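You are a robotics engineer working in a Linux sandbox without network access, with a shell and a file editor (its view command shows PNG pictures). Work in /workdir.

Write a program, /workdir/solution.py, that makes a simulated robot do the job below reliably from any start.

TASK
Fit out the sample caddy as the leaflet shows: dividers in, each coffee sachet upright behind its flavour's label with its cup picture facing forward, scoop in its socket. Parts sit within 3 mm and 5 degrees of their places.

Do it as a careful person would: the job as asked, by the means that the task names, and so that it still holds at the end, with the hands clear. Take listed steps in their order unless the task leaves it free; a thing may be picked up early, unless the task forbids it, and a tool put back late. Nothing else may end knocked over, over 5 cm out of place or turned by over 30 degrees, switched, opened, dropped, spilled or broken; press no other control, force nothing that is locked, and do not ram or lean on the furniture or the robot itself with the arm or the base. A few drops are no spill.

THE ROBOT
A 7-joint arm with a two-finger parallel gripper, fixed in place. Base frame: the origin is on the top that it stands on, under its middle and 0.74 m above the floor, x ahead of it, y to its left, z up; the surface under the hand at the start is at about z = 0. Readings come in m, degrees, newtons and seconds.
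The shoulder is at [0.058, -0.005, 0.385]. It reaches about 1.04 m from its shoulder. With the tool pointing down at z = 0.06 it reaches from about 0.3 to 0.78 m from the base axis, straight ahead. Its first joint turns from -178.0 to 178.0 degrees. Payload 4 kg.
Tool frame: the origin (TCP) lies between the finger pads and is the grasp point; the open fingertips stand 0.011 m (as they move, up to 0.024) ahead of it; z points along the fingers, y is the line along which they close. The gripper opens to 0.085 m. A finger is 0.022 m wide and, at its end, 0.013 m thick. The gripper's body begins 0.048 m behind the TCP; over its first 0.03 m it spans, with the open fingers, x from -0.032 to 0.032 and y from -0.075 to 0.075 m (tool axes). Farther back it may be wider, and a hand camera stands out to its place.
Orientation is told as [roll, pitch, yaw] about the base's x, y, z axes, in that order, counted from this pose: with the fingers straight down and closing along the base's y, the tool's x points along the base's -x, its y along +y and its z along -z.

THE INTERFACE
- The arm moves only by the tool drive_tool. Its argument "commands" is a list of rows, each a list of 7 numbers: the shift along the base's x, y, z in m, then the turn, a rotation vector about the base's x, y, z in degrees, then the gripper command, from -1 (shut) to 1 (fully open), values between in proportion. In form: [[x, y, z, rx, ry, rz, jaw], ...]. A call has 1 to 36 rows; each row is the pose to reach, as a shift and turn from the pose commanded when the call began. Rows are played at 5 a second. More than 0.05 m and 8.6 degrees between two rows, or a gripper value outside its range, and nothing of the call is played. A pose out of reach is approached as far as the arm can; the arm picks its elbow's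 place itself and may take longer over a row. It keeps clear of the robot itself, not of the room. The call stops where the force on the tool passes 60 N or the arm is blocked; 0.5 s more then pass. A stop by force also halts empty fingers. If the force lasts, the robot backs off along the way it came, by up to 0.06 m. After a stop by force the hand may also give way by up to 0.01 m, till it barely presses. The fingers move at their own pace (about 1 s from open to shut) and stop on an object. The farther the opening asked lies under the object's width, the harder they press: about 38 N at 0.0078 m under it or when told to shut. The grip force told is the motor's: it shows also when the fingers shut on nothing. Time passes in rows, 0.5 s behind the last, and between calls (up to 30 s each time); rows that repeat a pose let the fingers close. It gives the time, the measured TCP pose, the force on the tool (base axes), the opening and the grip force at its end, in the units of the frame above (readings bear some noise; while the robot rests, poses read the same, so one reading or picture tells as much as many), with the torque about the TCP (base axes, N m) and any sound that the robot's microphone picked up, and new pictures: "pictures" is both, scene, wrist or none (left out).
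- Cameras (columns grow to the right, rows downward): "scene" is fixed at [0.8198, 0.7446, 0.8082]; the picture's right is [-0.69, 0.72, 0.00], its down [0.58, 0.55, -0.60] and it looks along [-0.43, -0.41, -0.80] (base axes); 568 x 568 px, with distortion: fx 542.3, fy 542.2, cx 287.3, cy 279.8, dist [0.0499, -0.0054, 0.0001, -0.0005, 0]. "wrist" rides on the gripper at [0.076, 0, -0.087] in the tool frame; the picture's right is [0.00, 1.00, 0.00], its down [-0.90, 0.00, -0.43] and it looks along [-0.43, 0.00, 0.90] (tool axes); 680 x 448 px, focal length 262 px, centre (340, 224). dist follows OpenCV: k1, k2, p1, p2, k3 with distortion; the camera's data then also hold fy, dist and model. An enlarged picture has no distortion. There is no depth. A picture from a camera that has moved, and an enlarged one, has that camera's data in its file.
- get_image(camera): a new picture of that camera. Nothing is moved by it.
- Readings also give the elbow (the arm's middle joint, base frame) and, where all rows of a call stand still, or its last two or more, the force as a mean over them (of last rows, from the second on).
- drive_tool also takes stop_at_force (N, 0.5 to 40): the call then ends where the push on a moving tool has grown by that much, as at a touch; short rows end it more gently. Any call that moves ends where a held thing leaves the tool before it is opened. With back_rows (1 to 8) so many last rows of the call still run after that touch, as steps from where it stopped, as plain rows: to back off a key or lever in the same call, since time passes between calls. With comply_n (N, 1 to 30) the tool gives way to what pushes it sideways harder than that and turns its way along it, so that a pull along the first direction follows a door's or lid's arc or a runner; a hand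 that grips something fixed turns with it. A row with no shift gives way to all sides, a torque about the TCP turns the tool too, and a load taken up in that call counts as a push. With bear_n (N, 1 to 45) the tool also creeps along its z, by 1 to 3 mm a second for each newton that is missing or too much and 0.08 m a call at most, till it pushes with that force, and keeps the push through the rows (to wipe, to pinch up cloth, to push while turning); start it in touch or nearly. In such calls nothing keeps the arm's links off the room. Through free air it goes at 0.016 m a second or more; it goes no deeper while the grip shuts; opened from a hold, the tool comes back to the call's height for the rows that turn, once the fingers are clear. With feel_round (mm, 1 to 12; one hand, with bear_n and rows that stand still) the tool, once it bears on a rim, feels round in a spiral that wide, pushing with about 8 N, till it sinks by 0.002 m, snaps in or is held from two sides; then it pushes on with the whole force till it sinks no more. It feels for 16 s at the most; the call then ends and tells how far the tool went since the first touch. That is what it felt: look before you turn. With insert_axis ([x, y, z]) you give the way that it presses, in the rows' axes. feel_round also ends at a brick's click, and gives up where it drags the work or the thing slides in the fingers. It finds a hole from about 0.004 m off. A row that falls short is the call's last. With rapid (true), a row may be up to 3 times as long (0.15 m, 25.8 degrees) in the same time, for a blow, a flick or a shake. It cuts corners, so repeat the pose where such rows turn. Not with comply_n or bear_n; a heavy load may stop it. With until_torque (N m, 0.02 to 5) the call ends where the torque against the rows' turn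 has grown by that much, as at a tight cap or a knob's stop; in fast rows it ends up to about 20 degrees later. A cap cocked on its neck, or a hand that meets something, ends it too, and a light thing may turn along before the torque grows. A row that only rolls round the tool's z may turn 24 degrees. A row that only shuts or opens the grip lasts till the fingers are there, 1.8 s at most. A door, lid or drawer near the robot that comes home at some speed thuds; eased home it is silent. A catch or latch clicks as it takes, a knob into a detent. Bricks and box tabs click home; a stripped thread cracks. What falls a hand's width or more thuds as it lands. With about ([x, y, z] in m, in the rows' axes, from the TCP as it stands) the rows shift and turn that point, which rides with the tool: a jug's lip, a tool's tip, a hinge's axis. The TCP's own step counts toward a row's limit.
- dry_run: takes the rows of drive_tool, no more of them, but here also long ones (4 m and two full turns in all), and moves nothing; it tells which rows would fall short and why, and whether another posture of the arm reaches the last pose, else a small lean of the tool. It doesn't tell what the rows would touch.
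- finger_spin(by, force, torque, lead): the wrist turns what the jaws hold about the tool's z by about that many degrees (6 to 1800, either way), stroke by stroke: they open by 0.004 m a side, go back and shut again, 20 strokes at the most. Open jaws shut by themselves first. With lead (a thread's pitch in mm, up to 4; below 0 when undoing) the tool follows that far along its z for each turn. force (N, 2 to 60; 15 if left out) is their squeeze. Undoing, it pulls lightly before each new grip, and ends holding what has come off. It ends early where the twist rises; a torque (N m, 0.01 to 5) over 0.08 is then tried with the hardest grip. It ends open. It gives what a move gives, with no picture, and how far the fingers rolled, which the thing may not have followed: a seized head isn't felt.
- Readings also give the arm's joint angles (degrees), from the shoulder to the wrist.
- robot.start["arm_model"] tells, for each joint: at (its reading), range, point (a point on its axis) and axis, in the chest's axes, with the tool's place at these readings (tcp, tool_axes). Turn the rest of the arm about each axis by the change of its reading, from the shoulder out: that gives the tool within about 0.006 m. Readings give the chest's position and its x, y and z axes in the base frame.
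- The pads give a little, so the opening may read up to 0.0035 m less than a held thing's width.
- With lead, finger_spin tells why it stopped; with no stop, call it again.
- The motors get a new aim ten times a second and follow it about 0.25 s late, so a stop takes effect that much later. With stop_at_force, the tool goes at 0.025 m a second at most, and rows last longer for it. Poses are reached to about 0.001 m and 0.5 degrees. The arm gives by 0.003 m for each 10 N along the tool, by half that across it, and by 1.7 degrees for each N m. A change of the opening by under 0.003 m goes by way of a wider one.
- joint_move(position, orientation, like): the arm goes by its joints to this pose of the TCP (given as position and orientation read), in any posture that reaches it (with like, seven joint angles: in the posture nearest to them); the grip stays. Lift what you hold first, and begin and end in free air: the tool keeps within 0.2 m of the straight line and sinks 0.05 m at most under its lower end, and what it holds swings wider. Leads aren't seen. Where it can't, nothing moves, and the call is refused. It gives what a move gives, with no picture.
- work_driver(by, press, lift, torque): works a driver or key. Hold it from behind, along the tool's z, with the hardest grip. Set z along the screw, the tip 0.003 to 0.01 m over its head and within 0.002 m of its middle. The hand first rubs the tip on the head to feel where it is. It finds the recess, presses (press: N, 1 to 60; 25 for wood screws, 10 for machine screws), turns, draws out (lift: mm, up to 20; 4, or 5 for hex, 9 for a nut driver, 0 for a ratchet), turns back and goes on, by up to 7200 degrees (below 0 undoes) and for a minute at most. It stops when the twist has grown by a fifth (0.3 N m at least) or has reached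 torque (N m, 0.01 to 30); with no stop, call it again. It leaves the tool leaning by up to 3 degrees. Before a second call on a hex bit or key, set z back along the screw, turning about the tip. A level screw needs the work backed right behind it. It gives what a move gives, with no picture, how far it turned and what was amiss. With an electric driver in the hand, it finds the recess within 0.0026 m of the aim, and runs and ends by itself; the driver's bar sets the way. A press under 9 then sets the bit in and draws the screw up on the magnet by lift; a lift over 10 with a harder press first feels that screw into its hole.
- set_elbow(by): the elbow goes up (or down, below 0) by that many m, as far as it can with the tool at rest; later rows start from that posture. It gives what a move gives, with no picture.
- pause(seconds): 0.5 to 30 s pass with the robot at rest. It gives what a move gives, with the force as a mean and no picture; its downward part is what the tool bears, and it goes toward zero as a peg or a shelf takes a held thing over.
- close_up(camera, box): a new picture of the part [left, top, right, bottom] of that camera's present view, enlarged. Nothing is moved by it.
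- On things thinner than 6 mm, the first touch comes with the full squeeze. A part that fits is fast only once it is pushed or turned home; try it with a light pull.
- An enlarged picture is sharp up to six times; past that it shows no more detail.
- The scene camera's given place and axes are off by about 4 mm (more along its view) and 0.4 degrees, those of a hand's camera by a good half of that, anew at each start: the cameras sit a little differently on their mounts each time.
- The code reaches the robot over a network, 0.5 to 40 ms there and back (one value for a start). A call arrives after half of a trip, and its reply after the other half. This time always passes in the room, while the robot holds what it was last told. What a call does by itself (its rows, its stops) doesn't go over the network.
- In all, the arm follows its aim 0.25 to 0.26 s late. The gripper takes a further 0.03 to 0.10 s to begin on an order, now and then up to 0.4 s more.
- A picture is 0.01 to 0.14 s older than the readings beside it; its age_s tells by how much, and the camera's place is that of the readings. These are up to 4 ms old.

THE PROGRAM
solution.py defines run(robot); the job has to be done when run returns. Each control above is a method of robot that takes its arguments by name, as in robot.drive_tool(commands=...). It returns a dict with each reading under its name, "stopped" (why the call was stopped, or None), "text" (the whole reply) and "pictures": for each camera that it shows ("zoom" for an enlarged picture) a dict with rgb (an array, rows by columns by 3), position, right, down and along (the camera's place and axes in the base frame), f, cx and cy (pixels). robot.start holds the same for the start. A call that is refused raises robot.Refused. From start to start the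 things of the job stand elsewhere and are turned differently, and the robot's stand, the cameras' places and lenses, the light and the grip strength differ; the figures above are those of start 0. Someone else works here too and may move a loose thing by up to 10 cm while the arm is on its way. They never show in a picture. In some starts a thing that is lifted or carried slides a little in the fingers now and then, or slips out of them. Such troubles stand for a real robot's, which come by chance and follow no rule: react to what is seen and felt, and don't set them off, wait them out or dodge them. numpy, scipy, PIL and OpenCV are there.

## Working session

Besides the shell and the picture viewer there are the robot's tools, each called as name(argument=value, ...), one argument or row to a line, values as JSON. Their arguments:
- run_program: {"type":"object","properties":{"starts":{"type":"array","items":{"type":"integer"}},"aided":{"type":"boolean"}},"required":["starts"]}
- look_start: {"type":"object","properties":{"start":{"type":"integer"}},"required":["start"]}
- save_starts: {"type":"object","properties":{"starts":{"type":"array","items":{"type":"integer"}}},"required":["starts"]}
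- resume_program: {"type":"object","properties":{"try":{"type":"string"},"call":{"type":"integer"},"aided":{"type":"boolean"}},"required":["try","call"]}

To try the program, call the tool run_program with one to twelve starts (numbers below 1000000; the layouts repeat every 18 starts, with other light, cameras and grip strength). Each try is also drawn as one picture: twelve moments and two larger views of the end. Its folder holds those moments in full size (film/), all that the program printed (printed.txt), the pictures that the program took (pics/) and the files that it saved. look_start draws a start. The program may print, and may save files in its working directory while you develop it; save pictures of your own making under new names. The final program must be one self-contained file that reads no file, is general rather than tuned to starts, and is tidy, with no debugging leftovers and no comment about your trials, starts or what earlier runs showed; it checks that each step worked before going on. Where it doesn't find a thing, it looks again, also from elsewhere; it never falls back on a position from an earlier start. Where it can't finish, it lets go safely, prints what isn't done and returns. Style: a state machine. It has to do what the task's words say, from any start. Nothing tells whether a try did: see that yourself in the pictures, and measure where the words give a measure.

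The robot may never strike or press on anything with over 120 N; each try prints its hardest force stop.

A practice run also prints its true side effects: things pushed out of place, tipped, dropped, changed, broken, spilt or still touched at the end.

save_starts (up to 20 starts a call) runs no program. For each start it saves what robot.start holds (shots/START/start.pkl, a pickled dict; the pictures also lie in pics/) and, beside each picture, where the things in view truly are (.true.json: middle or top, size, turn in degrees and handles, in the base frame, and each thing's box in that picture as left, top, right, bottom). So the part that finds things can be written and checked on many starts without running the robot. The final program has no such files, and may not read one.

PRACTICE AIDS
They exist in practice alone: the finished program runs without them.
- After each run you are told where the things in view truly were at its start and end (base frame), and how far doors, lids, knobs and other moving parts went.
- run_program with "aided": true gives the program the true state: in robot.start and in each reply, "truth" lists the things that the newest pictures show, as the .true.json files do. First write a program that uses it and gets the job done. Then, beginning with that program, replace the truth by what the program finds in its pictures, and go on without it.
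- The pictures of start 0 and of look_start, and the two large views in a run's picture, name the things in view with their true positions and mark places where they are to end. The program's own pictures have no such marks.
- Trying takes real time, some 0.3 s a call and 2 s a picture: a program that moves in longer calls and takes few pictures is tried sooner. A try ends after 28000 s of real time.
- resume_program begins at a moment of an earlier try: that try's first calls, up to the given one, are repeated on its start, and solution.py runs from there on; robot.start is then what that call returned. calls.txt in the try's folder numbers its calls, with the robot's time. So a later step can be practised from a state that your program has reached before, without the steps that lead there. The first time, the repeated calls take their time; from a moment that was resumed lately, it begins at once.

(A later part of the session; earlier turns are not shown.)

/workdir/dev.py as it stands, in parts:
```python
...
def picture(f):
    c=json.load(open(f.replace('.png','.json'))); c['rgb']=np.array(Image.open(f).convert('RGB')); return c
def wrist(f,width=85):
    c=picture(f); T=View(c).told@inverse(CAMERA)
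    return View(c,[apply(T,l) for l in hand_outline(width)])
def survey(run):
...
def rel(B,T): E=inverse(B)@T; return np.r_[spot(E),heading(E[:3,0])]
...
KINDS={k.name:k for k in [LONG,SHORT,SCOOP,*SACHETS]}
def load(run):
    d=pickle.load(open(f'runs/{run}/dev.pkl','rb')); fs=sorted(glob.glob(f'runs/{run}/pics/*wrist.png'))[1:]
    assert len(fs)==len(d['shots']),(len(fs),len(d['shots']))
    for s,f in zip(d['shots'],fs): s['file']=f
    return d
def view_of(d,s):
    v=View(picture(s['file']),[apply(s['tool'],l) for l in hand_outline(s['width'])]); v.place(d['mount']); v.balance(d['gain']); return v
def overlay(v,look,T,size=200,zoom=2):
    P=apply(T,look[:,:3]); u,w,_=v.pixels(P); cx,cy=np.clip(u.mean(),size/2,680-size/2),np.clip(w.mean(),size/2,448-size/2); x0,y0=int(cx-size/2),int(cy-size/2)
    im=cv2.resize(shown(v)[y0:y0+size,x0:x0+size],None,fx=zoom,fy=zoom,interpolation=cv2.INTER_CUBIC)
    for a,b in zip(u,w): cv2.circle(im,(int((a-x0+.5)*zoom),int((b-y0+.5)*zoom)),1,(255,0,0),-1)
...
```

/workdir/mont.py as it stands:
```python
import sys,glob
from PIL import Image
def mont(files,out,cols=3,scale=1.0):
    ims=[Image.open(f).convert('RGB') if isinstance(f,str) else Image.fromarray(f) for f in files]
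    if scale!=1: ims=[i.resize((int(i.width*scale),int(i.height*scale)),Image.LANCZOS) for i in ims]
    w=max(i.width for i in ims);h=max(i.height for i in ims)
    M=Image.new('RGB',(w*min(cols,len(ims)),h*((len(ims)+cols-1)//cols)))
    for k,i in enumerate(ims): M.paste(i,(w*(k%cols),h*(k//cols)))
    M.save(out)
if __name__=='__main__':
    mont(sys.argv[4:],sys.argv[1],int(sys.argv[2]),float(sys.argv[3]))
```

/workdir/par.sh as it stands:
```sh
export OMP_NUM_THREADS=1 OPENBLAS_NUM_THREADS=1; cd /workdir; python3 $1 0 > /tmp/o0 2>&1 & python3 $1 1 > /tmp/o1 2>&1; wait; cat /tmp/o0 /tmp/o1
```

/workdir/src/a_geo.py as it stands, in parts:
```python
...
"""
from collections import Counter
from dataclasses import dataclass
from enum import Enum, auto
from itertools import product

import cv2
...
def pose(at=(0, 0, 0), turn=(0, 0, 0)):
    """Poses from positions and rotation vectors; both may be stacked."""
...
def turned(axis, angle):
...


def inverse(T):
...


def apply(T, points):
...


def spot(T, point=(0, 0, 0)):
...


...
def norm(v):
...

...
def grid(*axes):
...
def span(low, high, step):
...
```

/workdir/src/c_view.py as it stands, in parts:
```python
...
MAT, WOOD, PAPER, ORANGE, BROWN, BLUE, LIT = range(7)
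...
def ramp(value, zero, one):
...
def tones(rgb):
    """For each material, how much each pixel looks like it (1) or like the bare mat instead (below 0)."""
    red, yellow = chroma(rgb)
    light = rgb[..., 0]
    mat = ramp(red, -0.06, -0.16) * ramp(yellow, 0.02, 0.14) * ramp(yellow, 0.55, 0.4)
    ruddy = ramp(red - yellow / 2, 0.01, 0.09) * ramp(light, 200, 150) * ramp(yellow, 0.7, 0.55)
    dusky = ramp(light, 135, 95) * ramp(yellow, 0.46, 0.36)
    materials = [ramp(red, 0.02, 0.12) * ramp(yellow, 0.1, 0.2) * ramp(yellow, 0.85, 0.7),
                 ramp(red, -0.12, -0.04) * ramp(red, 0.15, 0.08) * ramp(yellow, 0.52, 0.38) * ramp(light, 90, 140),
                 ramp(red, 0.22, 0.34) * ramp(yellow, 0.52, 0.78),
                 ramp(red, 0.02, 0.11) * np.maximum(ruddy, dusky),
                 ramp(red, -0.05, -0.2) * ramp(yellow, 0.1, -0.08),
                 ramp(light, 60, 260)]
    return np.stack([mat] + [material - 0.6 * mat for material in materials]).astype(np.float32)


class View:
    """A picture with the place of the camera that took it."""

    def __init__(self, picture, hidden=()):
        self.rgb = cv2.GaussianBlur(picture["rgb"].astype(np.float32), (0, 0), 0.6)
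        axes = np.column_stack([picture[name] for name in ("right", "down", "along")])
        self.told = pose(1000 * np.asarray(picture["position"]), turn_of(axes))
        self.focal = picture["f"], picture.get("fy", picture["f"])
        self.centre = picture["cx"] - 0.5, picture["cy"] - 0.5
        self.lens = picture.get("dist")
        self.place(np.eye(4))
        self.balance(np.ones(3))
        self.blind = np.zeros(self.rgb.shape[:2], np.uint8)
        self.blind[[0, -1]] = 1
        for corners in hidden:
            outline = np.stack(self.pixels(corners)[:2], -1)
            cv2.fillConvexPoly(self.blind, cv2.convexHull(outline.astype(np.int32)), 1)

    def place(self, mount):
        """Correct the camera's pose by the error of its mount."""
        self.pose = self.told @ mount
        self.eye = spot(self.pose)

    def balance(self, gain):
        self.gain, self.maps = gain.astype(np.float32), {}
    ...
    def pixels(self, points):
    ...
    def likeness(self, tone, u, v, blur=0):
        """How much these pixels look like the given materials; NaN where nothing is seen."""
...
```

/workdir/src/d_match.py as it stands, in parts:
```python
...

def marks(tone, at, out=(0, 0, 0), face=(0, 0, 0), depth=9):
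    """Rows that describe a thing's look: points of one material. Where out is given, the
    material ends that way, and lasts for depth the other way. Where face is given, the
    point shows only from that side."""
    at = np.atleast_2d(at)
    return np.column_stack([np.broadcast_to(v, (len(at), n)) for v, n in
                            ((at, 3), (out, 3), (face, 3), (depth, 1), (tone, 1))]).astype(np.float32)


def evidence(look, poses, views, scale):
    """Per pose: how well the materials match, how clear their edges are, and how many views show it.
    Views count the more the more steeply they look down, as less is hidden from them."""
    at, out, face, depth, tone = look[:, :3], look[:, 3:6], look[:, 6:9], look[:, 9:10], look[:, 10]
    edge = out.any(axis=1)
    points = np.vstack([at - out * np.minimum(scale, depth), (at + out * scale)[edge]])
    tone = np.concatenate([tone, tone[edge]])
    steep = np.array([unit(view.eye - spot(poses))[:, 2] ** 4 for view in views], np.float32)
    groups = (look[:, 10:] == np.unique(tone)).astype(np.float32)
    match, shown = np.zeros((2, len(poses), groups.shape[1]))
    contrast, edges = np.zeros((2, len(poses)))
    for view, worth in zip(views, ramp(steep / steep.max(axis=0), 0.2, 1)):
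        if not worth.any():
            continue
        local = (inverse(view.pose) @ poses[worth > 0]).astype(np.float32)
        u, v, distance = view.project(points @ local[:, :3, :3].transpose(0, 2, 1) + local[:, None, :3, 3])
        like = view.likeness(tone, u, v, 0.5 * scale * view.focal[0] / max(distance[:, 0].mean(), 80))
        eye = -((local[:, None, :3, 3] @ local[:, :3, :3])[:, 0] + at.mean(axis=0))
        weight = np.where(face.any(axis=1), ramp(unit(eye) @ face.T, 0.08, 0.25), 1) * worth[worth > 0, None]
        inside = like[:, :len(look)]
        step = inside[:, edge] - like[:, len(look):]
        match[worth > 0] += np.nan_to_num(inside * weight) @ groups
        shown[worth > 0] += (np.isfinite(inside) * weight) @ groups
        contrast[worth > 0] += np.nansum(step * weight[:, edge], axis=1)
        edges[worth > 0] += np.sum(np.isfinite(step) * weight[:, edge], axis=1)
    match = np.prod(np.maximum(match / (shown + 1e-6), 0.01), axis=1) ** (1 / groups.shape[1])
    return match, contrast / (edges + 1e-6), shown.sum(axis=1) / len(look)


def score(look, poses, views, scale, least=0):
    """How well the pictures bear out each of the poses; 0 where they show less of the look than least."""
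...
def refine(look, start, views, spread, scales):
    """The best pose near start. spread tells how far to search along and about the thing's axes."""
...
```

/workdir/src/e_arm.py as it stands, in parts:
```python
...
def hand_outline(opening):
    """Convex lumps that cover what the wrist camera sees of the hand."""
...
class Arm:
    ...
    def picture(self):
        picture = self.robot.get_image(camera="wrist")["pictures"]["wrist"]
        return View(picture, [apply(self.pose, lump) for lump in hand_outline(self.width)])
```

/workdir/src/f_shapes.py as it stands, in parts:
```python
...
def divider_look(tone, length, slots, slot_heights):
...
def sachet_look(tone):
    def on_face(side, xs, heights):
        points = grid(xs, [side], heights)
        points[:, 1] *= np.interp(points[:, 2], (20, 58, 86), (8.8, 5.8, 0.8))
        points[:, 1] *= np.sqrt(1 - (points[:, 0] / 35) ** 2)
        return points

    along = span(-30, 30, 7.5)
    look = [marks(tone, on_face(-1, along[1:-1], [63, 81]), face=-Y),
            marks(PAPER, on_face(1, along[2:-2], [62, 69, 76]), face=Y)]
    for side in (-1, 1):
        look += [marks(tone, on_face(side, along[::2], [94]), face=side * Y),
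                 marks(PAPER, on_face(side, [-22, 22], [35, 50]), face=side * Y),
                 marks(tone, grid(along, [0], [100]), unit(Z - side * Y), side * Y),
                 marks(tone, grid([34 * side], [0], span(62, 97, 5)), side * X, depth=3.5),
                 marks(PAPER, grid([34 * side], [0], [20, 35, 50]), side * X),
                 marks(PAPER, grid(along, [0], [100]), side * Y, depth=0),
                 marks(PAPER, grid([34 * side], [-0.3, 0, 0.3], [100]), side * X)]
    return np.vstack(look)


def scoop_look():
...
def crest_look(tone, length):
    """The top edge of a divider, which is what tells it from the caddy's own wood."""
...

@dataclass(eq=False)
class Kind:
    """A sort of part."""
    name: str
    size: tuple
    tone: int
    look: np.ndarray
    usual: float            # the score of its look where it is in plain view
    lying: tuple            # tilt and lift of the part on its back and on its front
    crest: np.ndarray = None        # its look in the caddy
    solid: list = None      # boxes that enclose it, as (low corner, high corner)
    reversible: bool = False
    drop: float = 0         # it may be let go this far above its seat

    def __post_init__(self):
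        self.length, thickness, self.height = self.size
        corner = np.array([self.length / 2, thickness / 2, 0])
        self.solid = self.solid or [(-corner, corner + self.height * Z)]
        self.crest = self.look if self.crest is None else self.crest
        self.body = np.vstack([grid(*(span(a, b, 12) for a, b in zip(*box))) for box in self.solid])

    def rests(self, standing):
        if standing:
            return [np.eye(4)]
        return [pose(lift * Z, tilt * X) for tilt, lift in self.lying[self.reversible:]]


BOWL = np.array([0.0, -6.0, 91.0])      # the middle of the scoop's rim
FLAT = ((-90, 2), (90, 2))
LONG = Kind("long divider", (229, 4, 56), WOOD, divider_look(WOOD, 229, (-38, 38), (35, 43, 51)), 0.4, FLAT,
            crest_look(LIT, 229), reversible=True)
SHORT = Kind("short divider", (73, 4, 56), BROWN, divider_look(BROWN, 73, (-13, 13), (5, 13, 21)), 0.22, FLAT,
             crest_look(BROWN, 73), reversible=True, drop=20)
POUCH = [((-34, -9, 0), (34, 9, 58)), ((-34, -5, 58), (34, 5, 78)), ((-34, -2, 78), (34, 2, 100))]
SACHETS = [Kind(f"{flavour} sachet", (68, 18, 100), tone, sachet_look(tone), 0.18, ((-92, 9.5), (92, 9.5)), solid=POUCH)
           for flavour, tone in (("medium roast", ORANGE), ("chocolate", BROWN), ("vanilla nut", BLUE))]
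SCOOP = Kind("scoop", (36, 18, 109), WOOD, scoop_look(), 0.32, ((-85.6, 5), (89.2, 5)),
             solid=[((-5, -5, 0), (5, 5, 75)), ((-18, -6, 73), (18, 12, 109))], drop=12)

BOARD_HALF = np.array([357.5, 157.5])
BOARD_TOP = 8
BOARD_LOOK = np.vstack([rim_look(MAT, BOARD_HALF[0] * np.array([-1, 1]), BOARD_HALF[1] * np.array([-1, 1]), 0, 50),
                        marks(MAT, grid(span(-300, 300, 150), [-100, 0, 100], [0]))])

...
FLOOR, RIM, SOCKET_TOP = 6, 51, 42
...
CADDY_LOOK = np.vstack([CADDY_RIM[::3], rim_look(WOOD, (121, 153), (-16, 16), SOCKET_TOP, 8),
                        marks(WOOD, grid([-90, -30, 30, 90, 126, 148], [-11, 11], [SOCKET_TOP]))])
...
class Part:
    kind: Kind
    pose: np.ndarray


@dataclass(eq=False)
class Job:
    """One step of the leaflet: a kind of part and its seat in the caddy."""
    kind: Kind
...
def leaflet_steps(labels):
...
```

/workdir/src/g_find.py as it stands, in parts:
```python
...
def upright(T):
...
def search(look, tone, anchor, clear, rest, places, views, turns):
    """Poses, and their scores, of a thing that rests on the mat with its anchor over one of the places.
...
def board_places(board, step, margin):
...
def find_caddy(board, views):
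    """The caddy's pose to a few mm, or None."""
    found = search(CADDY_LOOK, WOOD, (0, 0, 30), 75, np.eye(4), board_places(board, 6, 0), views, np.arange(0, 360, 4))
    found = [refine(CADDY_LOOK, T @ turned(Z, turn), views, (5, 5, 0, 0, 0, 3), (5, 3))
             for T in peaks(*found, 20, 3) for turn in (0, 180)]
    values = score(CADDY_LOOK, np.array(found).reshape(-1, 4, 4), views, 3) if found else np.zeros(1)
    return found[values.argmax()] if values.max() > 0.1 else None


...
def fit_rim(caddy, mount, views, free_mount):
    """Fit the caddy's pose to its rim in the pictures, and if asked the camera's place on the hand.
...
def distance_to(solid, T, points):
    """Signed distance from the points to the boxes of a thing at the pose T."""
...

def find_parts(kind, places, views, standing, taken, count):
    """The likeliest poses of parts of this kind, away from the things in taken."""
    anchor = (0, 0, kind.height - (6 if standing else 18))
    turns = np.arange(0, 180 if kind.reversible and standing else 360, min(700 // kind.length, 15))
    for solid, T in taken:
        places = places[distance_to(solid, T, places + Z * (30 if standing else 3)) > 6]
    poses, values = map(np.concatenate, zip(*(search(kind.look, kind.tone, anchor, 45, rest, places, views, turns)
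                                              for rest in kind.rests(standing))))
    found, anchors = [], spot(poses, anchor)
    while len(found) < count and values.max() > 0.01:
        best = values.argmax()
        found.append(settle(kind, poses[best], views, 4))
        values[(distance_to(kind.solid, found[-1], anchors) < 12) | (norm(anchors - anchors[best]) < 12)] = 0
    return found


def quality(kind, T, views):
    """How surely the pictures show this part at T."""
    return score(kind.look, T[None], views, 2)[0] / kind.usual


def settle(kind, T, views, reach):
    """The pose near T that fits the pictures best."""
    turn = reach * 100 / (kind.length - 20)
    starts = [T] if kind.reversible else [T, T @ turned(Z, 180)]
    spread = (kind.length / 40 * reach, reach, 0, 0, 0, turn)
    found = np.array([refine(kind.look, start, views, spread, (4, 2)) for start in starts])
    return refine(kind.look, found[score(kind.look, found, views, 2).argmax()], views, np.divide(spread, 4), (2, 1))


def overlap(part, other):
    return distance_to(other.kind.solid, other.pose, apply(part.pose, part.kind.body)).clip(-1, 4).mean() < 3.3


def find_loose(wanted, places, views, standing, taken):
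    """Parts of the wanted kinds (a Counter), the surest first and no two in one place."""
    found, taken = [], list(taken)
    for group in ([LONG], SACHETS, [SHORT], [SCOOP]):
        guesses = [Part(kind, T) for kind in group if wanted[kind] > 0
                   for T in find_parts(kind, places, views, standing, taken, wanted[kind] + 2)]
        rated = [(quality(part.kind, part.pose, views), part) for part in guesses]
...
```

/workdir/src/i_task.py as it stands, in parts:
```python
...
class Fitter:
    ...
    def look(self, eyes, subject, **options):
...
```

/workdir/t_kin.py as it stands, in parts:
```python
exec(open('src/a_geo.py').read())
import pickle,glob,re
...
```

View /tmp/m.png

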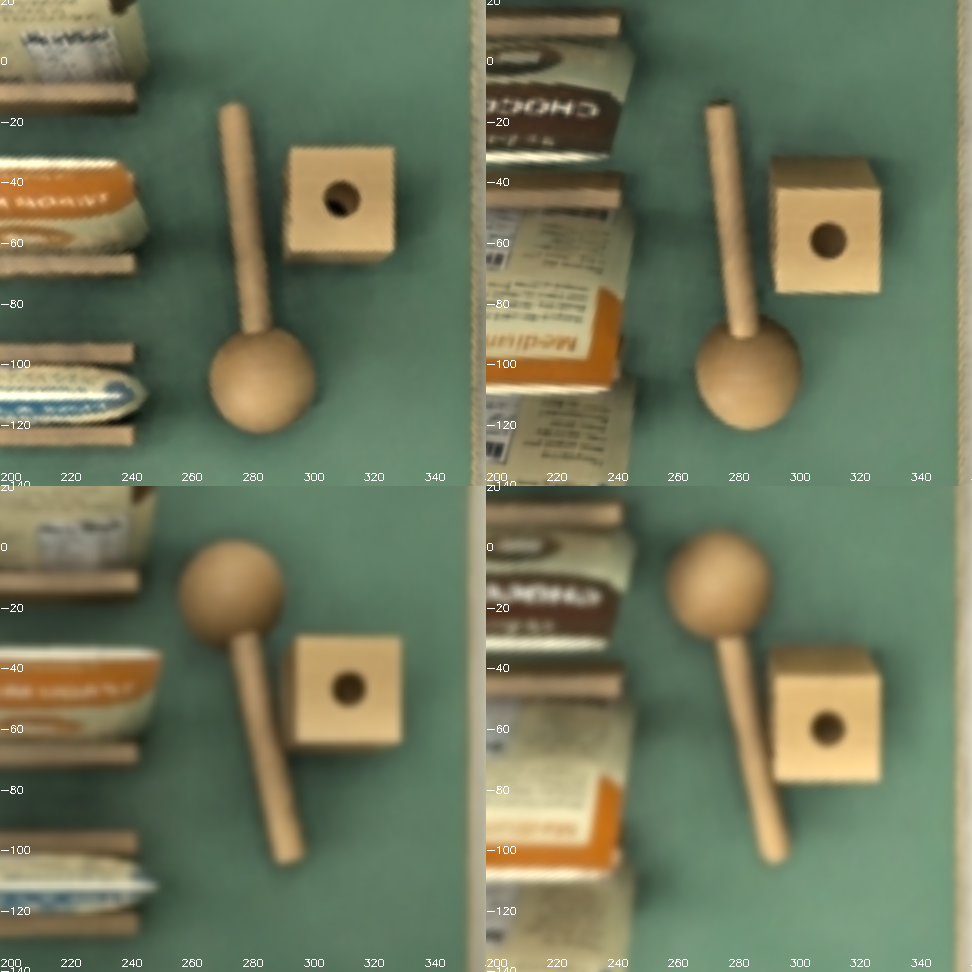

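```bash
cd /workdir && python3 - <<'E'
p='src/c_view.py'; s=open(p).read()
s=s.replace('''    ruddy = ramp(red - yellow / 2, 0.01, 0.09) * ramp(light, 200, 150) * ramp(yellow, 0.7, 0.55)
    dusky = ramp(light, 135, 95) * ramp(yellow, 0.46, 0.36)''','''    ruddy = ramp(red, 0.02, 0.11) * ramp(red - yellow / 2, 0.01, 0.09) * ramp(light, 200, 150) * ramp(yellow, 0.7, 0.55)
    dusky = ramp(red, -0.06, 0.04) * ramp(light, 135, 95) * ramp(yellow, 0.08, 0.16) * ramp(yellow, 0.46, 0.36)''')
s=s.replace("ramp(red, 0.02, 0.11) * np.maximum(ruddy, dusky),","np.maximum(ruddy, dusky),")
open(p,'w').write(s)
E
cat > /tmp/t.py <<'E'
exec(open('/workdir/dev.py').read())
from collections import defaultdict
S=defaultdict(list); A=defaultdict(list)
for run in ('014_start2','014_start1','014_start12','014_start14','013_start0'):
    d=load(run); C=d['caddy']; sh=d['shots']
    jobs=leaflet_steps(SACHETS)
    for i,s in enumerate(sh):
        if s['state']=='AIM':
            v=view_of(d,s); k=KINDS[s['part'][0]]; A[k.name[:4]].append(quality(k,settle(k,s['part'][1],[v],2),[v]))
        if s['state']=='INSERT':
            v=view_of(d,s); A['agree'].append(fit_rim(C,d['mount'],[v],False)[2]); A['cad'].append(score(CADDY_LOOK,C[None],[v],3)[0])
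        if s['state']=='CHECK' and sh[i-1]['state']=='CHECK':
            v=view_of(d,s); c,_,n=fit_rim(C,d['mount'],[v],False); c=c if n>25 else C; A['agreeC'].append(n)
            for j,job in enumerate(jobs):
                if j==s['job'] or (not s['done'][j] and norm(spot(job.seat)-spot(jobs[s['job']].seat))<85):
                    seat=c@job.seat; f=refine(job.kind.crest,seat,[v],(1.5,1.5,0,0,0,2),(2,1)); S[job.kind.name[:4],j==s['job']].append([score(job.kind.crest,f[None],[v],2)[0],*rel(seat,f)[[0,1,3]]])
                    if j==s['job'] and job.kind in SACHETS: S[job.kind.name[:4]+'flip',False].append([score(job.kind.crest,(f@turned(Z,180))[None],[v],2)[0],0,0,0])
for k in sorted(A): a=np.sort(A[k]); print(k,a[:6],a[len(a)//2],a[-1])
for k in sorted(S): a=np.array(S[k]); o=np.sort(a[:,0]); print(k,len(a),o[:4] if k[1] else o[-4:],np.median(o).round(2),abs(a[:,1:]).max(0) if k[1] else '')
E
python3 /tmp/t.py
```

```text
agree [ 0  0 18 20 24 25] 62 113
agreeC [ 4  4  5  8 15 18] 64 134
cad [0.04 0.06 0.07 0.08 0.09 0.09] 0.4667763796133581 0.8943694685371605
choc [0.8  0.82 0.82 0.83 0.86 0.9 ] 1.054631066478132 3.33278718863358
long [0.92 0.94 0.95 0.96 0.96 0.97] 0.9695551357979735 1.0643041004216485
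medi [0.76 0.78 0.87 0.88 0.91 1.02] 1.8960660857637082 2.650824294047051
scoo [0.73 0.76 0.86 0.87 0.87] 0.8612736779447522 0.8708886867710706
shor [1.71 1.74 1.74 1.78 1.84 1.88] 1.8774856740250088 2.057509825293625
vani [0.84 0.91 0.98 1.18 1.29 1.32] 1.7522166017925223 3.0994242799131584
('choc', False) 111 [0.02 0.02 0.02 0.02] 0.0 
('choc', True) 14 [0.07 0.08 0.08 0.08] 0.1 [2.14 2.15 1.47]
('chocflip', False) 14 [0.14 0.14 0.17 0.18] 0.1 
('long', False) 5 [0.   0.   0.01 0.01] 0.0 
('long', True) 10 [0.11 0.13 0.13 0.15] 0.18 [5.19 0.54 0.19]
('medi', False) 60 [0.   0.   0.01 0.01] 0.0 
('medi', True) 15 [0.   0.   0.07 0.07] 0.12 [ 2.3   2.12 15.1 ]
('mediflip', False) 15 [0.14 0.15 0.15 0.15] 0.1 
('scoo', False) 15 [0.03 0.03 0.03 0.03] 0.02 
('scoo', True) 5 [0.18 0.19 0.2  0.2 ] 0.2 [1.14 2.69 4.14]
('shor', False) 25 [0.05 0.05 0.06 0.07] 0.03 
('shor', True) 10 [0.17 0.19 0.2  0.2 ] 0.21 [3.31 2.32 3.99]
('vani', False) 74 [0.   0.   0.02 0.02] 0.0 
('vani', True) 15 [0.05 0.05 0.07 0.08] 0.09 [1.98 2.22 0.92]
('vaniflip', False) 15 [0.12 0.14 0.16 0.19] 0.1 
```

```bash
cd /workdir && cat > /tmp/t.py <<'E'
exec(open('/workdir/dev.py').read())
ims=[]
for run in ('014_start2','014_start1','014_start12','014_start14','013_start0'):
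    d=load(run); C=d['caddy']; sh=d['shots']
    jobs=leaflet_steps(SACHETS)
    for i,s in enumerate(sh):
        if s['state']=='CHECK' and sh[i-1]['state']=='CHECK':
            v=view_of(d,s); job=jobs[s['job']]; seat=C@job.seat; q=score(job.kind.crest,refine(job.kind.crest,seat,[v],(1.5,1.5,0,0,0,2),(2,1))[None],[v],2)[0]
            if job.kind in SACHETS and q<.07 or (run=='014_start1' and s['job'] in (1,3,13)): print(run,s['job'],round(q,2),spot(inverse(seat),v.eye)); ims.append(overlay(v,job.kind.crest[::3],seat,200,2))
mont(ims[:9],'/tmp/m.png',3,.85)
E
python3 /tmp/t.py
```

```text
014_start2 6 0.05 [ -0.05 -44.57 246.27]
014_start1 1 0.22 [ -1.02 -69.48 287.22]
014_start1 3 0.18 [  0.74 -46.74 209.52]
014_start1 13 0.18 [  1.53 -43.43 260.36]
014_start12 6 0.05 [ -0.11 -43.14 251.04]
014_start12 11 0.07 [ -0.59 -43.07 249.73]
014_start14 4 0.07 [  0.41 -43.58 253.26]
```

View /tmp/m.png

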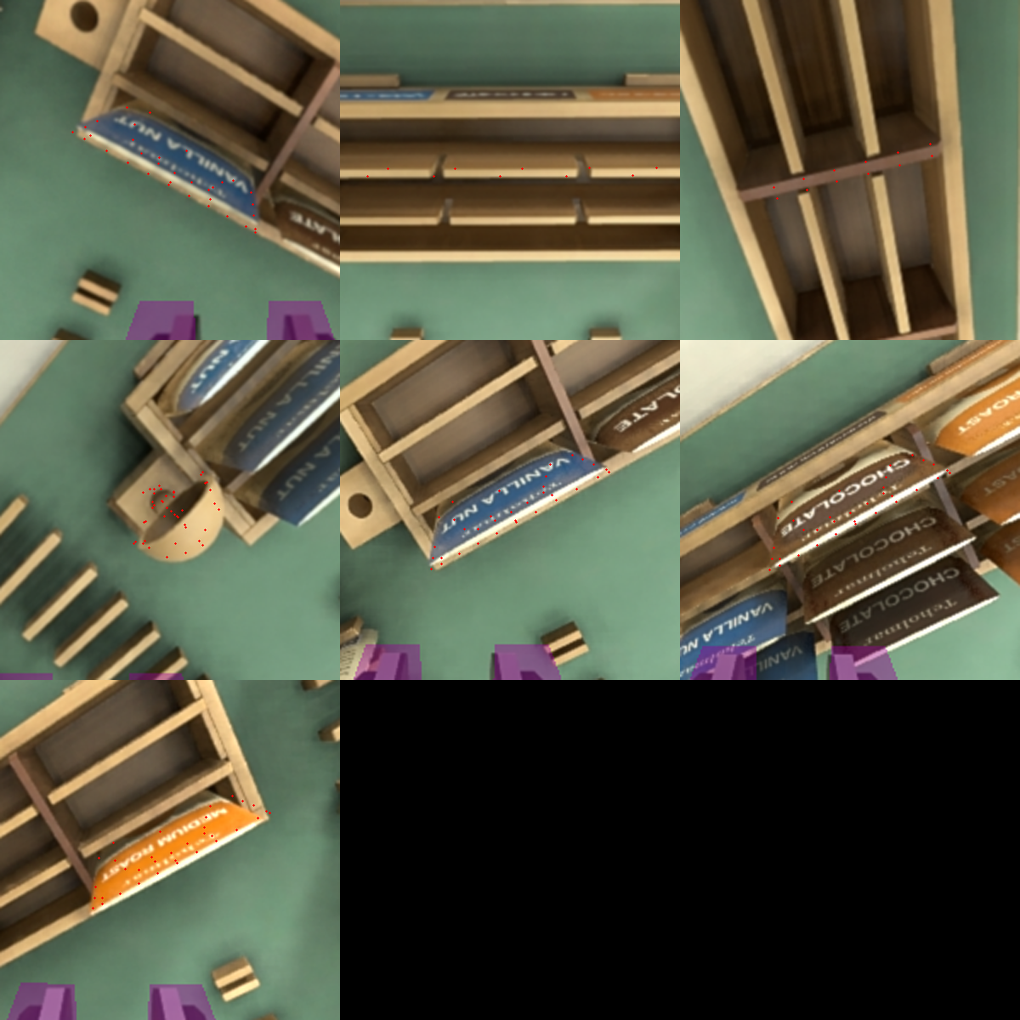

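```bash
cd /workdir && cat > /tmp/t.py <<'E'
exec(open('/workdir/dev.py').read())
from collections import defaultdict
for k in SACHETS: k.crest=k.look[k.look[:,2]>58]
SCOOP.crest=SCOOP.look[SCOOP.look[:,2]>58]
S=defaultdict(list)
for run in ('014_start2','014_start1','014_start12','014_start14','013_start0'):
    d=load(run); C=d['caddy']; sh=d['shots']
    jobs=leaflet_steps(SACHETS)
    for i,s in enumerate(sh):
        if s['state']=='CHECK' and sh[i-1]['state']=='CHECK':
            v=view_of(d,s); c,_,n=fit_rim(C,d['mount'],[v],False); c=c if n>25 else C
            for j,job in enumerate(jobs):
                if j==s['job'] or (not s['done'][j] and norm(spot(job.seat)-spot(jobs[s['job']].seat))<85):
                    seat=c@job.seat
                    P=seat@pose(grid(span(-3,3,1.5),span(-3.5,3.5,.7),[0])); val=score(job.kind.crest,P,[v],1.5); f=P[val.argmax()]
                    S[job.kind.name[:4],j==s['job']].append([val.max(),*rel(seat,f)[[0,1,3]]])
                    if j==s['job'] and job.kind in SACHETS: S[job.kind.name[:4]+'flip',False].append([score(job.kind.crest,(P@turned(Z,180)),[v],1.5).max(),0,0,0])
for k in sorted(S): a=np.array(S[k]); o=np.sort(a[:,0]); print(k,len(a),o[:4] if k[1] else o[-4:],np.median(o).round(2),abs(a[:,1:]).max(0) if k[1] else '')
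E
python3 /tmp/t.py
```

```text
('choc', False) 111 [0.04 0.05 0.05 0.05] 0.0 
('choc', True) 14 [0.08 0.12 0.12 0.13] 0.14 [1.5 2.1 0. ]
('chocflip', False) 14 [0.11 0.13 0.13 0.14] 0.1 
('long', False) 5 [0. 0. 0. 0.] 0.0 
('long', True) 10 [0.09 0.11 0.11 0.12] 0.15 [3.  0.7 0. ]
('medi', False) 60 [0. 0. 0. 0.] 0.0 
('medi', True) 15 [0.   0.   0.15 0.16] 0.19 [3.  2.1 0. ]
('mediflip', False) 15 [0.12 0.13 0.14 0.15] 0.1 
('scoo', False) 15 [0.01 0.01 0.01 0.01] 0.0 
('scoo', True) 5 [0.24 0.24 0.24 0.25] 0.24 [1.5 2.8 0. ]
('shor', False) 25 [0.03 0.04 0.04 0.07] 0.02 
('shor', True) 10 [0.16 0.17 0.18 0.18] 0.2 [3.  2.1 0. ]
('vani', False) 74 [0. 0. 0. 0.] 0.0 
('vani', True) 15 [0.1  0.1  0.14 0.14] 0.15 [1.5 2.1 0. ]
('vaniflip', False) 15 [0.1  0.11 0.14 0.17] 0.07 
```

```bash
cd /workdir && python3 - <<'E'
p='src/d_match.py'; s=open(p).read()
s=s.replace('''def marks(tone, at, out=(0, 0, 0), face=(0, 0, 0), depth=9):''','''def marks(tone, at, out=(0, 0, 0), face=(0, 0, 0), depth=9, telling=False):''')
s=s.replace('''    point shows only from that side."""''','''    point shows only from that side. The points of each material have to match as a group,
    and so do the telling points."""''')
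s=s.replace("((at, 3), (out, 3), (face, 3), (depth, 1), (tone, 1))]","((at, 3), (out, 3), (face, 3), (depth, 1), (tone, 1), (-1 if telling else tone, 1))]")
s=s.replace("groups = (look[:, 10:] == np.unique(tone))","groups = (look[:, 11:] == np.unique(look[:, 11]))")
s=s.replace("np.maximum(match / (shown + 1e-6), 0.01)","np.maximum((match + 0.05) / (shown + 0.1), 0.01)")
open(p,'w').write(s)
p='src/f_shapes.py'; s=open(p).read()
s=s.replace("[63, 81]), face=-Y),","[63, 81]), face=-Y, telling=True),").replace("[62, 69, 76]), face=Y)]","[62, 69, 76]), face=Y, telling=True)]")
s=s.replace("self.crest = self.look if self.crest is None else self.crest","self.crest = self.look[self.look[:, 2] > 58] if self.crest is None else self.crest")
open(p,'w').write(s)
E
sed -i 's/^for k in SACHETS: k.crest.*//; s/^SCOOP.crest.*//' /tmp/t.py; cat >> /tmp/t.py <<'E'
ims=[]
for run in ('014_start2','014_start1','014_start12','014_start14','013_start0'):
    d=load(run); C=d['caddy']; sh=d['shots']
    for i,s in enumerate(sh):
        if s['state']=='CHECK' and sh[i-1]['state']=='CHECK' and s['job'] in (4,7,10):
            v=view_of(d,s); job=jobs[s['job']]; seat=C@job.seat;  c,_,n=fit_rim(C,d['mount'],[v],False); P=seat@pose(grid(span(-3,3,1.5),span(-3.5,3.5,.7),[0])); q=score(job.kind.crest,P,[v],1.5).max()
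            if q<.15 or norm(rel(C,c))>2: print(run,s['job'],q,n,rel(C,c))
E
python3 /tmp/t.py
```

```text
('choc', False) 111 [0.04 0.04 0.04 0.05] 0.0 
('choc', True) 14 [0.09 0.13 0.14 0.14] 0.15 [1.5 2.1 0. ]
('chocflip', False) 14 [0.07 0.08 0.08 0.1 ] 0.06 
('long', False) 5 [0. 0. 0. 0.] 0.0 
('long', True) 10 [0.09 0.11 0.11 0.12] 0.15 [3.  0.7 0. ]
('medi', False) 60 [0. 0. 0. 0.] 0.0 
('medi', True) 15 [0.   0.01 0.15 0.18] 0.21 [3.  2.1 0. ]
('mediflip', False) 15 [0.01 0.02 0.02 0.03] 0.01 
('scoo', False) 15 [0.01 0.01 0.01 0.01] 0.0 
('scoo', True) 5 [0.24 0.24 0.24 0.25] 0.24 [1.5 2.8 0. ]
('shor', False) 25 [0.03 0.04 0.04 0.07] 0.02 
('shor', True) 10 [0.16 0.17 0.18 0.18] 0.2 [3.  2.1 0. ]
('vani', False) 74 [0. 0. 0. 0.] 0.0 
('vani', True) 15 [0.08 0.1  0.13 0.13] 0.14 [1.5 2.1 0. ]
('vaniflip', False) 15 [0.05 0.05 0.07 0.09] 0.04 
014_start2 7 0.19191193140629353 42 [0.17 7.76 0.   0.06]
014_start2 10 0.13581902469407914 36 [ 0.46 -0.85  0.   -0.01]
014_start12 7 0.2473014499987892 47 [ 0.29  8.45  0.   -0.07]
```

```bash
cd /workdir && python3 - <<'E'
p='src/c_view.py'; s=open(p).read()
s=s.replace('''    def __init__(self, picture, hidden=()):''','''    def __init__(self, picture):''')
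s=s.replace('''        self.blind[[0, -1]] = 1
        for corners in hidden:
            outline = np.stack(self.pixels(corners)[:2], -1)
            cv2.fillConvexPoly(self.blind, cv2.convexHull(outline.astype(np.int32)), 1)
''','''        self.blind[[0, -1]] = 1

    def without(self, lumps):
        """The same view, blind where these convex lumps are."""
        view = copy(self)
        view.blind, view.maps = self.blind.copy(), {}
        for corners in lumps:
            outline = np.stack(self.pixels(corners)[:2], -1)
            cv2.fillConvexPoly(view.blind, cv2.convexHull(outline.astype(np.int32)), 1)
        return view
''')
open(p,'w').write(s)
p='src/a_geo.py'; s=open(p).read()
s=s.replace("from collections import Counter\n","from collections import Counter\nfrom copy import copy\n").replace("from itertools import product\n","")
open(p,'w').write(s)
p='src/e_arm.py'; s=open(p).read()
s=s.replace("View(picture, [apply(self.pose, lump) for lump in hand_outline(self.width)])","View(picture).without(apply(self.pose, lump) for lump in hand_outline(self.width))")
open(p,'w').write(s)
s=open('dev.py').read()
s=s.replace("View(c,[apply(T,l) for l in hand_outline(width)])","View(c).without([apply(T,l) for l in hand_outline(width)])").replace("View(picture(s['file']),[apply(s['tool'],l) for l in hand_outline(s['width'])])","View(picture(s['file'])).without([apply(s['tool'],l) for l in hand_outline(s['width'])])")
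open('dev.py','w').write(s)
E
cat > /tmp/t.py <<'E'
exec(open('/workdir/dev.py').read())
from collections import defaultdict
S=defaultdict(list); R=defaultdict(list)
jobs=leaflet_steps(SACHETS)
def lumps(C,js): return [apply(C@j.seat@np.diag([1.08,1.3,1.03,1]),j.kind.body) for j in js]
for run in ('014_start2','014_start1','014_start12','014_start14','013_start0'):
    d=load(run); C=d['caddy']; sh=d['shots']
    for i,s in enumerate(sh):
        if s['state']=='INSERT':
            v=view_of(d,s); c,_,n=fit_rim(C,d['mount'],[v.without(lumps(C,[j for j,x in zip(jobs,s['done']) if x and j.kind.height>60]))],False); R['I'].append([n,*rel(C,c)[[0,1,3]]])
        if s['state']=='CHECK' and sh[i-1]['state']=='CHECK':
            v=view_of(d,s); c,_,n=fit_rim(C,d['mount'],[v.without(lumps(C,[j for k,(j,x) in enumerate(zip(jobs,s['done'])) if (x or k==s['job']) and j.kind.height>60]))],False); R['C'].append([n,*rel(C,c)[[0,1,3]]]); c=c if n>25 else C
            for j,job in enumerate(jobs):
                if j==s['job'] or (not s['done'][j] and norm(spot(job.seat)-spot(jobs[s['job']].seat))<85):
                    seat=c@job.seat
                    P=seat@pose(grid(span(-3,3,1.5),span(-3.5,3.5,.7),[0])); val=score(job.kind.crest,P,[v],1.5); f=P[val.argmax()]; e=np.ravel(evidence(job.kind.crest,f[None],[v],1.5))
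                    S[job.kind.name[:4],j==s['job']].append([val.max(),*e[:2],score(job.kind.crest,(P@turned(Z,180)),[v],1.5).max()/val.max()])
for k in sorted(S): a=np.array(S[k]); o=np.sort(a,0); print(k,len(a),o[0] if k[1] else o[-1],np.median(o,0),o[-1,-1] if k[1] else '')
for k in R: a=np.array(R[k]); print(k,np.sort(a[:,0])[:12],abs(a[a[:,0]>25]).max(0),a[a[:,0]>25].std(0))
E
python3 /tmp/t.py
```

```text
('choc', False) 111 [ 0.05  0.41  0.47 18.27] [0.   0.17 0.07 0.12] 
('choc', True) 14 [0.09 0.71 0.23 0.31] [0.15 0.79 0.32 0.38] 0.50308605934575
('long', False) 5 [0.   0.32 0.04 1.  ] [0.   0.29 0.03 1.  ] 
('long', True) 10 [0.09 0.58 0.31 1.  ] [0.15 0.7  0.39 1.  ] 1.000000123512959
('medi', False) 60 [ 0.    0.1   0.25 10.2 ] [0.   0.04 0.04 0.76] 
('medi', True) 15 [0.14 0.62 0.48 0.05] [0.21 0.72 0.56 0.05] 0.12216014475789821
('scoo', False) 15 [ 0.01  0.32  0.16 22.12] [0.   0.26 0.04 0.62] 
('scoo', True) 5 [0.24 0.94 0.3  0.48] [0.24 0.96 0.32 0.53] 0.5586223777375341
('shor', False) 25 [0.07 0.82 0.17  nan] [0.02 0.5  0.08  nan] 
('shor', True) 10 [0.16 0.93 0.19 1.  ] [0.2  0.99 0.24 1.  ] 1.0000004239004303
('vani', False) 74 [0.   0.07 0.5  2.16] [0.   0.02 0.08 1.  ] 
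('vani', True) 15 [0.08 0.52 0.37 0.16] [0.14 0.66 0.44 0.26] 0.3420838634205567
I [ 0.  0.  8. 12. 14. 14. 18. 19. 20. 20. 23. 24.] [106.     1.56   1.46   0.26] [20.57  0.35  0.57  0.11]
C [0. 1. 1. 2. 5. 5. 5. 5. 7. 7. 7. 7.] [123.     0.72   0.88   0.22] [24.18  0.29  0.44  0.11]/tmp/t.py:17: RuntimeWarning: invalid value encountered in scalar divide
  S[job.kind.name[:4],j==s['job']].append([val.max(),*e[:2],score(job.kind.crest,(P@turned(Z,180)),[v],1.5).max()/val.max()])
```

```bash
cd /workdir && cp -r src src_v1 && python3 - <<'E'
p='src/f_shapes.py'; s=open(p).read()
a=s.index('@dataclass(eq=False)\nclass Kind'); b=s.index('BOARD_HALF =')
s=s[:a]+'''@dataclass(eq=False)
class Kind:
    """A sort of part."""
    name: str
    size: tuple
    tone: int
    look: np.ndarray
    usual: tuple            # the scores of its look on the mat and of its crest in the caddy
    lying: tuple            # tilt and lift of the part on its back and on its front
    waist: tuple            # between which heights it can be gripped across its width
    crest: np.ndarray = None        # what shows of it in the caddy
    solid: list = None      # boxes that enclose it, as (low corner, high corner)
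    reversible: bool = False
    drop: float = 0         # it may be let go this far above its seat

    def __post_init__(self):
        self.length, thickness, self.height = self.size
        corner = np.array([self.length / 2, thickness / 2, 0])
        self.solid = self.solid or [(-corner, corner + self.height * Z)]
        self.crest = self.look[self.look[:, 2] > 58] if self.crest is None else self.crest
        self.body = np.vstack([grid(*(span(a, b, 12) for a, b in zip(*box))) for box in self.solid])

    def rests(self, standing):
        if standing:
            return [np.eye(4)]
        return [pose(lift * Z, tilt * X) for tilt, lift in self.lying[self.reversible:]]


BOWL = np.array([0.0, -6.0, 91.0])      # the middle of the scoop's rim
FLAT = ((-90, 2), (90, 2))
LONG = Kind("long divider", (229, 4, 56), WOOD, divider_look(WOOD, 229, (-38, 38), (35, 43, 51)), (0.4, 0.14),
            FLAT, (28, 28), crest_look(LIT, 229), reversible=True)
SHORT = Kind("short divider", (73, 4, 56), BROWN, divider_look(BROWN, 73, (-13, 13), (5, 13, 21)), (0.22, 0.22),
             FLAT, (24, 44), crest_look(BROWN, 73), reversible=True, drop=20)
POUCH = [((-34, -9, 0), (34, 9, 58)), ((-34, -5, 58), (34, 5, 78)), ((-34, -2, 78), (34, 2, 100))]
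SACHETS = [Kind(f"{flavour} sachet", (68, 18, 100), tone, sachet_look(tone), (0.18, 0.14),
                ((-92, 9.5), (92, 9.5)), (24, 56), solid=POUCH)
           for flavour, tone in (("medium roast", ORANGE), ("chocolate", BROWN), ("vanilla nut", BLUE))]
SCOOP = Kind("scoop", (36, 18, 109), WOOD, scoop_look(), (0.32, 0.2), ((-85.6, 5), (89.2, 5)), (6, 60),
             solid=[((-5, -5, 0), (5, 5, 75)), ((-18, -6, 73), (18, 12, 109))], drop=8)

'''+s[b:]
s=s.replace("BOARD_TOP = 8\n","BOARD_TOP = 8\nRACK, CLUTTER = 22, 30      # the heights of the racks' cleats and of the tallest fitting on the mat\n")
s=s.replace('''    kind: Kind
    pose: np.ndarray
''','''    kind: Kind
    pose: np.ndarray

    def lumps(self):
        """The corners of each of its boxes."""
        return [apply(self.pose, grid(*zip(*box))) for box in self.kind.solid]
''')
open(p,'w').write(s)

p='src/g_find.py'; s=open(p).read()
s=s.replace('''    found = search(CADDY_LOOK, WOOD, (0, 0, 30), 75, np.eye(4), board_places(board, 6, 0), views, np.arange(0, 360, 4))
''','''    found = search(CADDY_LOOK, WOOD, (146, 0, SOCKET_TOP), 30, np.eye(4), board_places(board, 4, 40), views,
                   np.arange(0, 360, 3))
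''')
a=s.index('def find_parts'); 
s=s[:a]+'''def find_parts(kind, places, views, standing, taken, count):
    """The likeliest poses of parts of this kind, away from the things in taken."""
    anchor = (0, 0, kind.height - (18 if kind.tone == WOOD and not standing else 6))
    turns = np.arange(0, 180 if kind.reversible and standing else 360, min(700 // kind.length, 15))
    for solid, T in taken:
        places = places[distance_to(solid, T, places + Z * (30 if standing else 3)) > 6]
    poses, values = map(np.concatenate, zip(*(search(kind.look, kind.tone, anchor, 45, rest, places, views, turns)
                                              for rest in kind.rests(standing))))
    found, anchors = [], spot(poses, anchor)
    while len(found) < count and values.max() > 0.01:
        best = values.argmax()
        starts = poses[best] @ turned(Z, [0, 180] if standing and not kind.reversible else [0])
        found.append(max((settle(kind, T, views, 4) for T in starts), key=lambda T: quality(kind, T, views)))
        values[(distance_to(kind.solid, found[-1], anchors) < 12) | (norm(anchors - anchors[best]) < 12)] = 0
    return found


def quality(kind, T, views, seated=False):
    """How surely the pictures show this part at T, on the mat or seated in the caddy."""
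    return score(kind.crest if seated else kind.look, T[None], views, 2)[0] / kind.usual[seated]


def settle(kind, T, views, reach, seated=False):
    """The pose near T that fits the pictures best."""
    look, along = kind.crest if seated else kind.look, max(kind.length / 40, 1) * reach
    turn = reach * 100 / (max(kind.length, 50) - 20)
    spread = (along, reach, 0, 0, 0, turn) if upright(T) else (along, 0, reach, 0, turn, 0)
    return refine(look, refine(look, T, views, spread, (4, 2)), views, np.divide(spread, 4), (2, 1))


def sits(kind, seat, views):
    """Whether the pictures show such a part within 3 mm of this seat in the caddy, and the right way round."""
    near = seat @ pose(grid(span(-3, 3, 1.5), span(-3, 3, 0.6), [0]))
    right, wrong = (score(kind.crest, near @ turned(Z, turn), views, 1.5).max() for turn in (0, 180))
    return right > 0.45 * kind.usual[1] and (kind.reversible or right > wrong)


def overlap(part, other):
    return distance_to(other.kind.solid, other.pose, apply(part.pose, part.kind.body)).clip(-1, 4).mean() < 3.3


def find_loose(wanted, places, views, standing, taken):
    """Parts of the wanted kinds (a Counter), the surest first and no two in one place."""
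    found, taken = [], list(taken)
    for group in ([LONG], SACHETS, [SHORT], [SCOOP]):
        guesses = [Part(kind, T) for kind in group if wanted[kind] > 0
                   for T in find_parts(kind, places, views, standing, taken, wanted[kind] + 2)]
        rated = [(quality(part.kind, part.pose, views), part) for part in guesses]
        for value, part in sorted(rated, key=lambda pair: -pair[0]):
            room = wanted[part.kind] - sum(other.kind is part.kind for other in found)
            if value > 0.4 and room and not any(overlap(part, other) for other in found):
                found.append(part)
                taken.append((part.kind.solid, part.pose))
    return found


def open_mat(board, views, parts):
    """A map of the board in cells of 2 mm: the distance to whatever covers the mat, these parts aside."""
    places = board_places(board, 2, 0).reshape(-1, int(np.ceil(BOARD_HALF[1])) + 1, 3)
    seen = [np.nan_to_num(view.likeness(MAT, *view.pixels(places)[:2])) for view in views]
    known = np.ones(places.shape[:2], np.uint8)
    known[2:-2, 2:-2] = 0
    for corners in (lump for part in parts for lump in part.lumps()):
        cells = (apply(inverse(board), corners)[:, :2] + BOARD_HALF) / 2
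        cv2.fillConvexPoly(known, cv2.convexHull(np.int32(cells[:, ::-1].round())), 1)
    bare = (np.max(seen, axis=0) > 0.5) | cv2.dilate(known, np.ones((3, 3)))
    return 2 * cv2.distanceTransform(cv2.medianBlur(bare, 3), cv2.DIST_L2, 5) - 1


'''
open(p,'w').write(s)
E
cat > t_stock.py <<'E'
exec(open('/workdir/dev.py').read())
def surveys(run):
    d=load(run); sh=d['shots']; i=0
    while i<len(sh):
        if sh[i]['state']=='SURVEY':
            j=i
            while j<len(sh) and sh[j]['state'] in ('SURVEY','MEASURE') and (j<i+8 or sh[j]['state']=='MEASURE'): j+=1
            yield d,sh[i:j]; i=j
        else: i+=1
if __name__=='__main__':
  jobs=leaflet_steps(SACHETS)
  for run in (('014_start2','014_start1','013_start0'),('014_start12','014_start14'))[int(sys.argv[1])]:
    for d,sh in list(surveys(run))[:4]:
        vs=[view_of(d,s) for s in sh]; B,C=d['board'],d['caddy']; t=time.time(); c=find_caddy(B,vs[:8]); done=sh[0]['done'] or [False]*14
        seated=[Part(j.kind,C@j.seat) for j,x in zip(jobs,done) if x and j.kind.height>60]
        n=fit_rim(C,d['mount'],[v.without(l for p in seated for l in p.lumps()) for v in vs[:8]],False)[2]
        print(run,sh[0]['n'],rel(C,c) if c is not None else None,n,'%.0fs'%(time.time()-t),''.join('x' if x else '.' for x in done),''.join('x' if sits(j.kind,C@j.seat,vs) else '.' for j in jobs),
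          [(i,k.name[:3],a) for i,j in enumerate(jobs[4:13]) for k in SACHETS for a in (0,180) if (k is not j.kind or a) and sits(k,C@j.seat@turned(Z,a),vs)])
E
bash par.sh t_stock.py
```

```text
014_start2 2 [ 0.6  -0.47  0.    0.01] 164 4s .............. .............. []
014_start2 245 [ 1.07 -1.17  0.    0.01] 218 4s xxxxxxxxxxx... ....xxx.x..... []
014_start2 263 [ 0.58 -0.95  0.    0.01] 428 4s xxxxxxxxxxx... ..x.xxx....... [(4, 'cho', 180)]
014_start2 281 [ 1.46 -1.77  0.    0.45] 43 4s xxxxxxxxxxx... x...xxxxx..... []
014_start1 2 [ 0.99 -0.7   0.    0.06] 195 4s .............. .............. []
014_start1 226 [ 0.37 -0.84  0.    0.36] 276 4s xxxxxxxxxx.... x...xxxx.x.... [(4, 'cho', 180)]
013_start0 2 [ 0.22 -0.27  0.   -0.04] 334 3s .............. .............. []
014_start12 2 [ 0.06 -0.91  0.    0.25] 122 4s .............. .............. []
014_start12 77 [-1.11 -0.68 -0.   -0.07] 371 3s .............. .............. []
014_start12 266 [-0.24 -1.14  0.   -0.02] 386 4s xxxxxxxx...... .xx.xxxx...... []
014_start12 284 [ 1.16 -0.87  0.    0.25] 48 4s xxxxxxxx...... xx..xxxx...... []
014_start14 2 [ 0.48 -0.46  0.    0.11] 215 4s .............. .............. []
014_start14 317 [ 0.43  0.12 -0.   -0.08] 192 4s xxxxxxxxxxxx.. ....xxxxx..... [(7, 'cho', 180)]
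```

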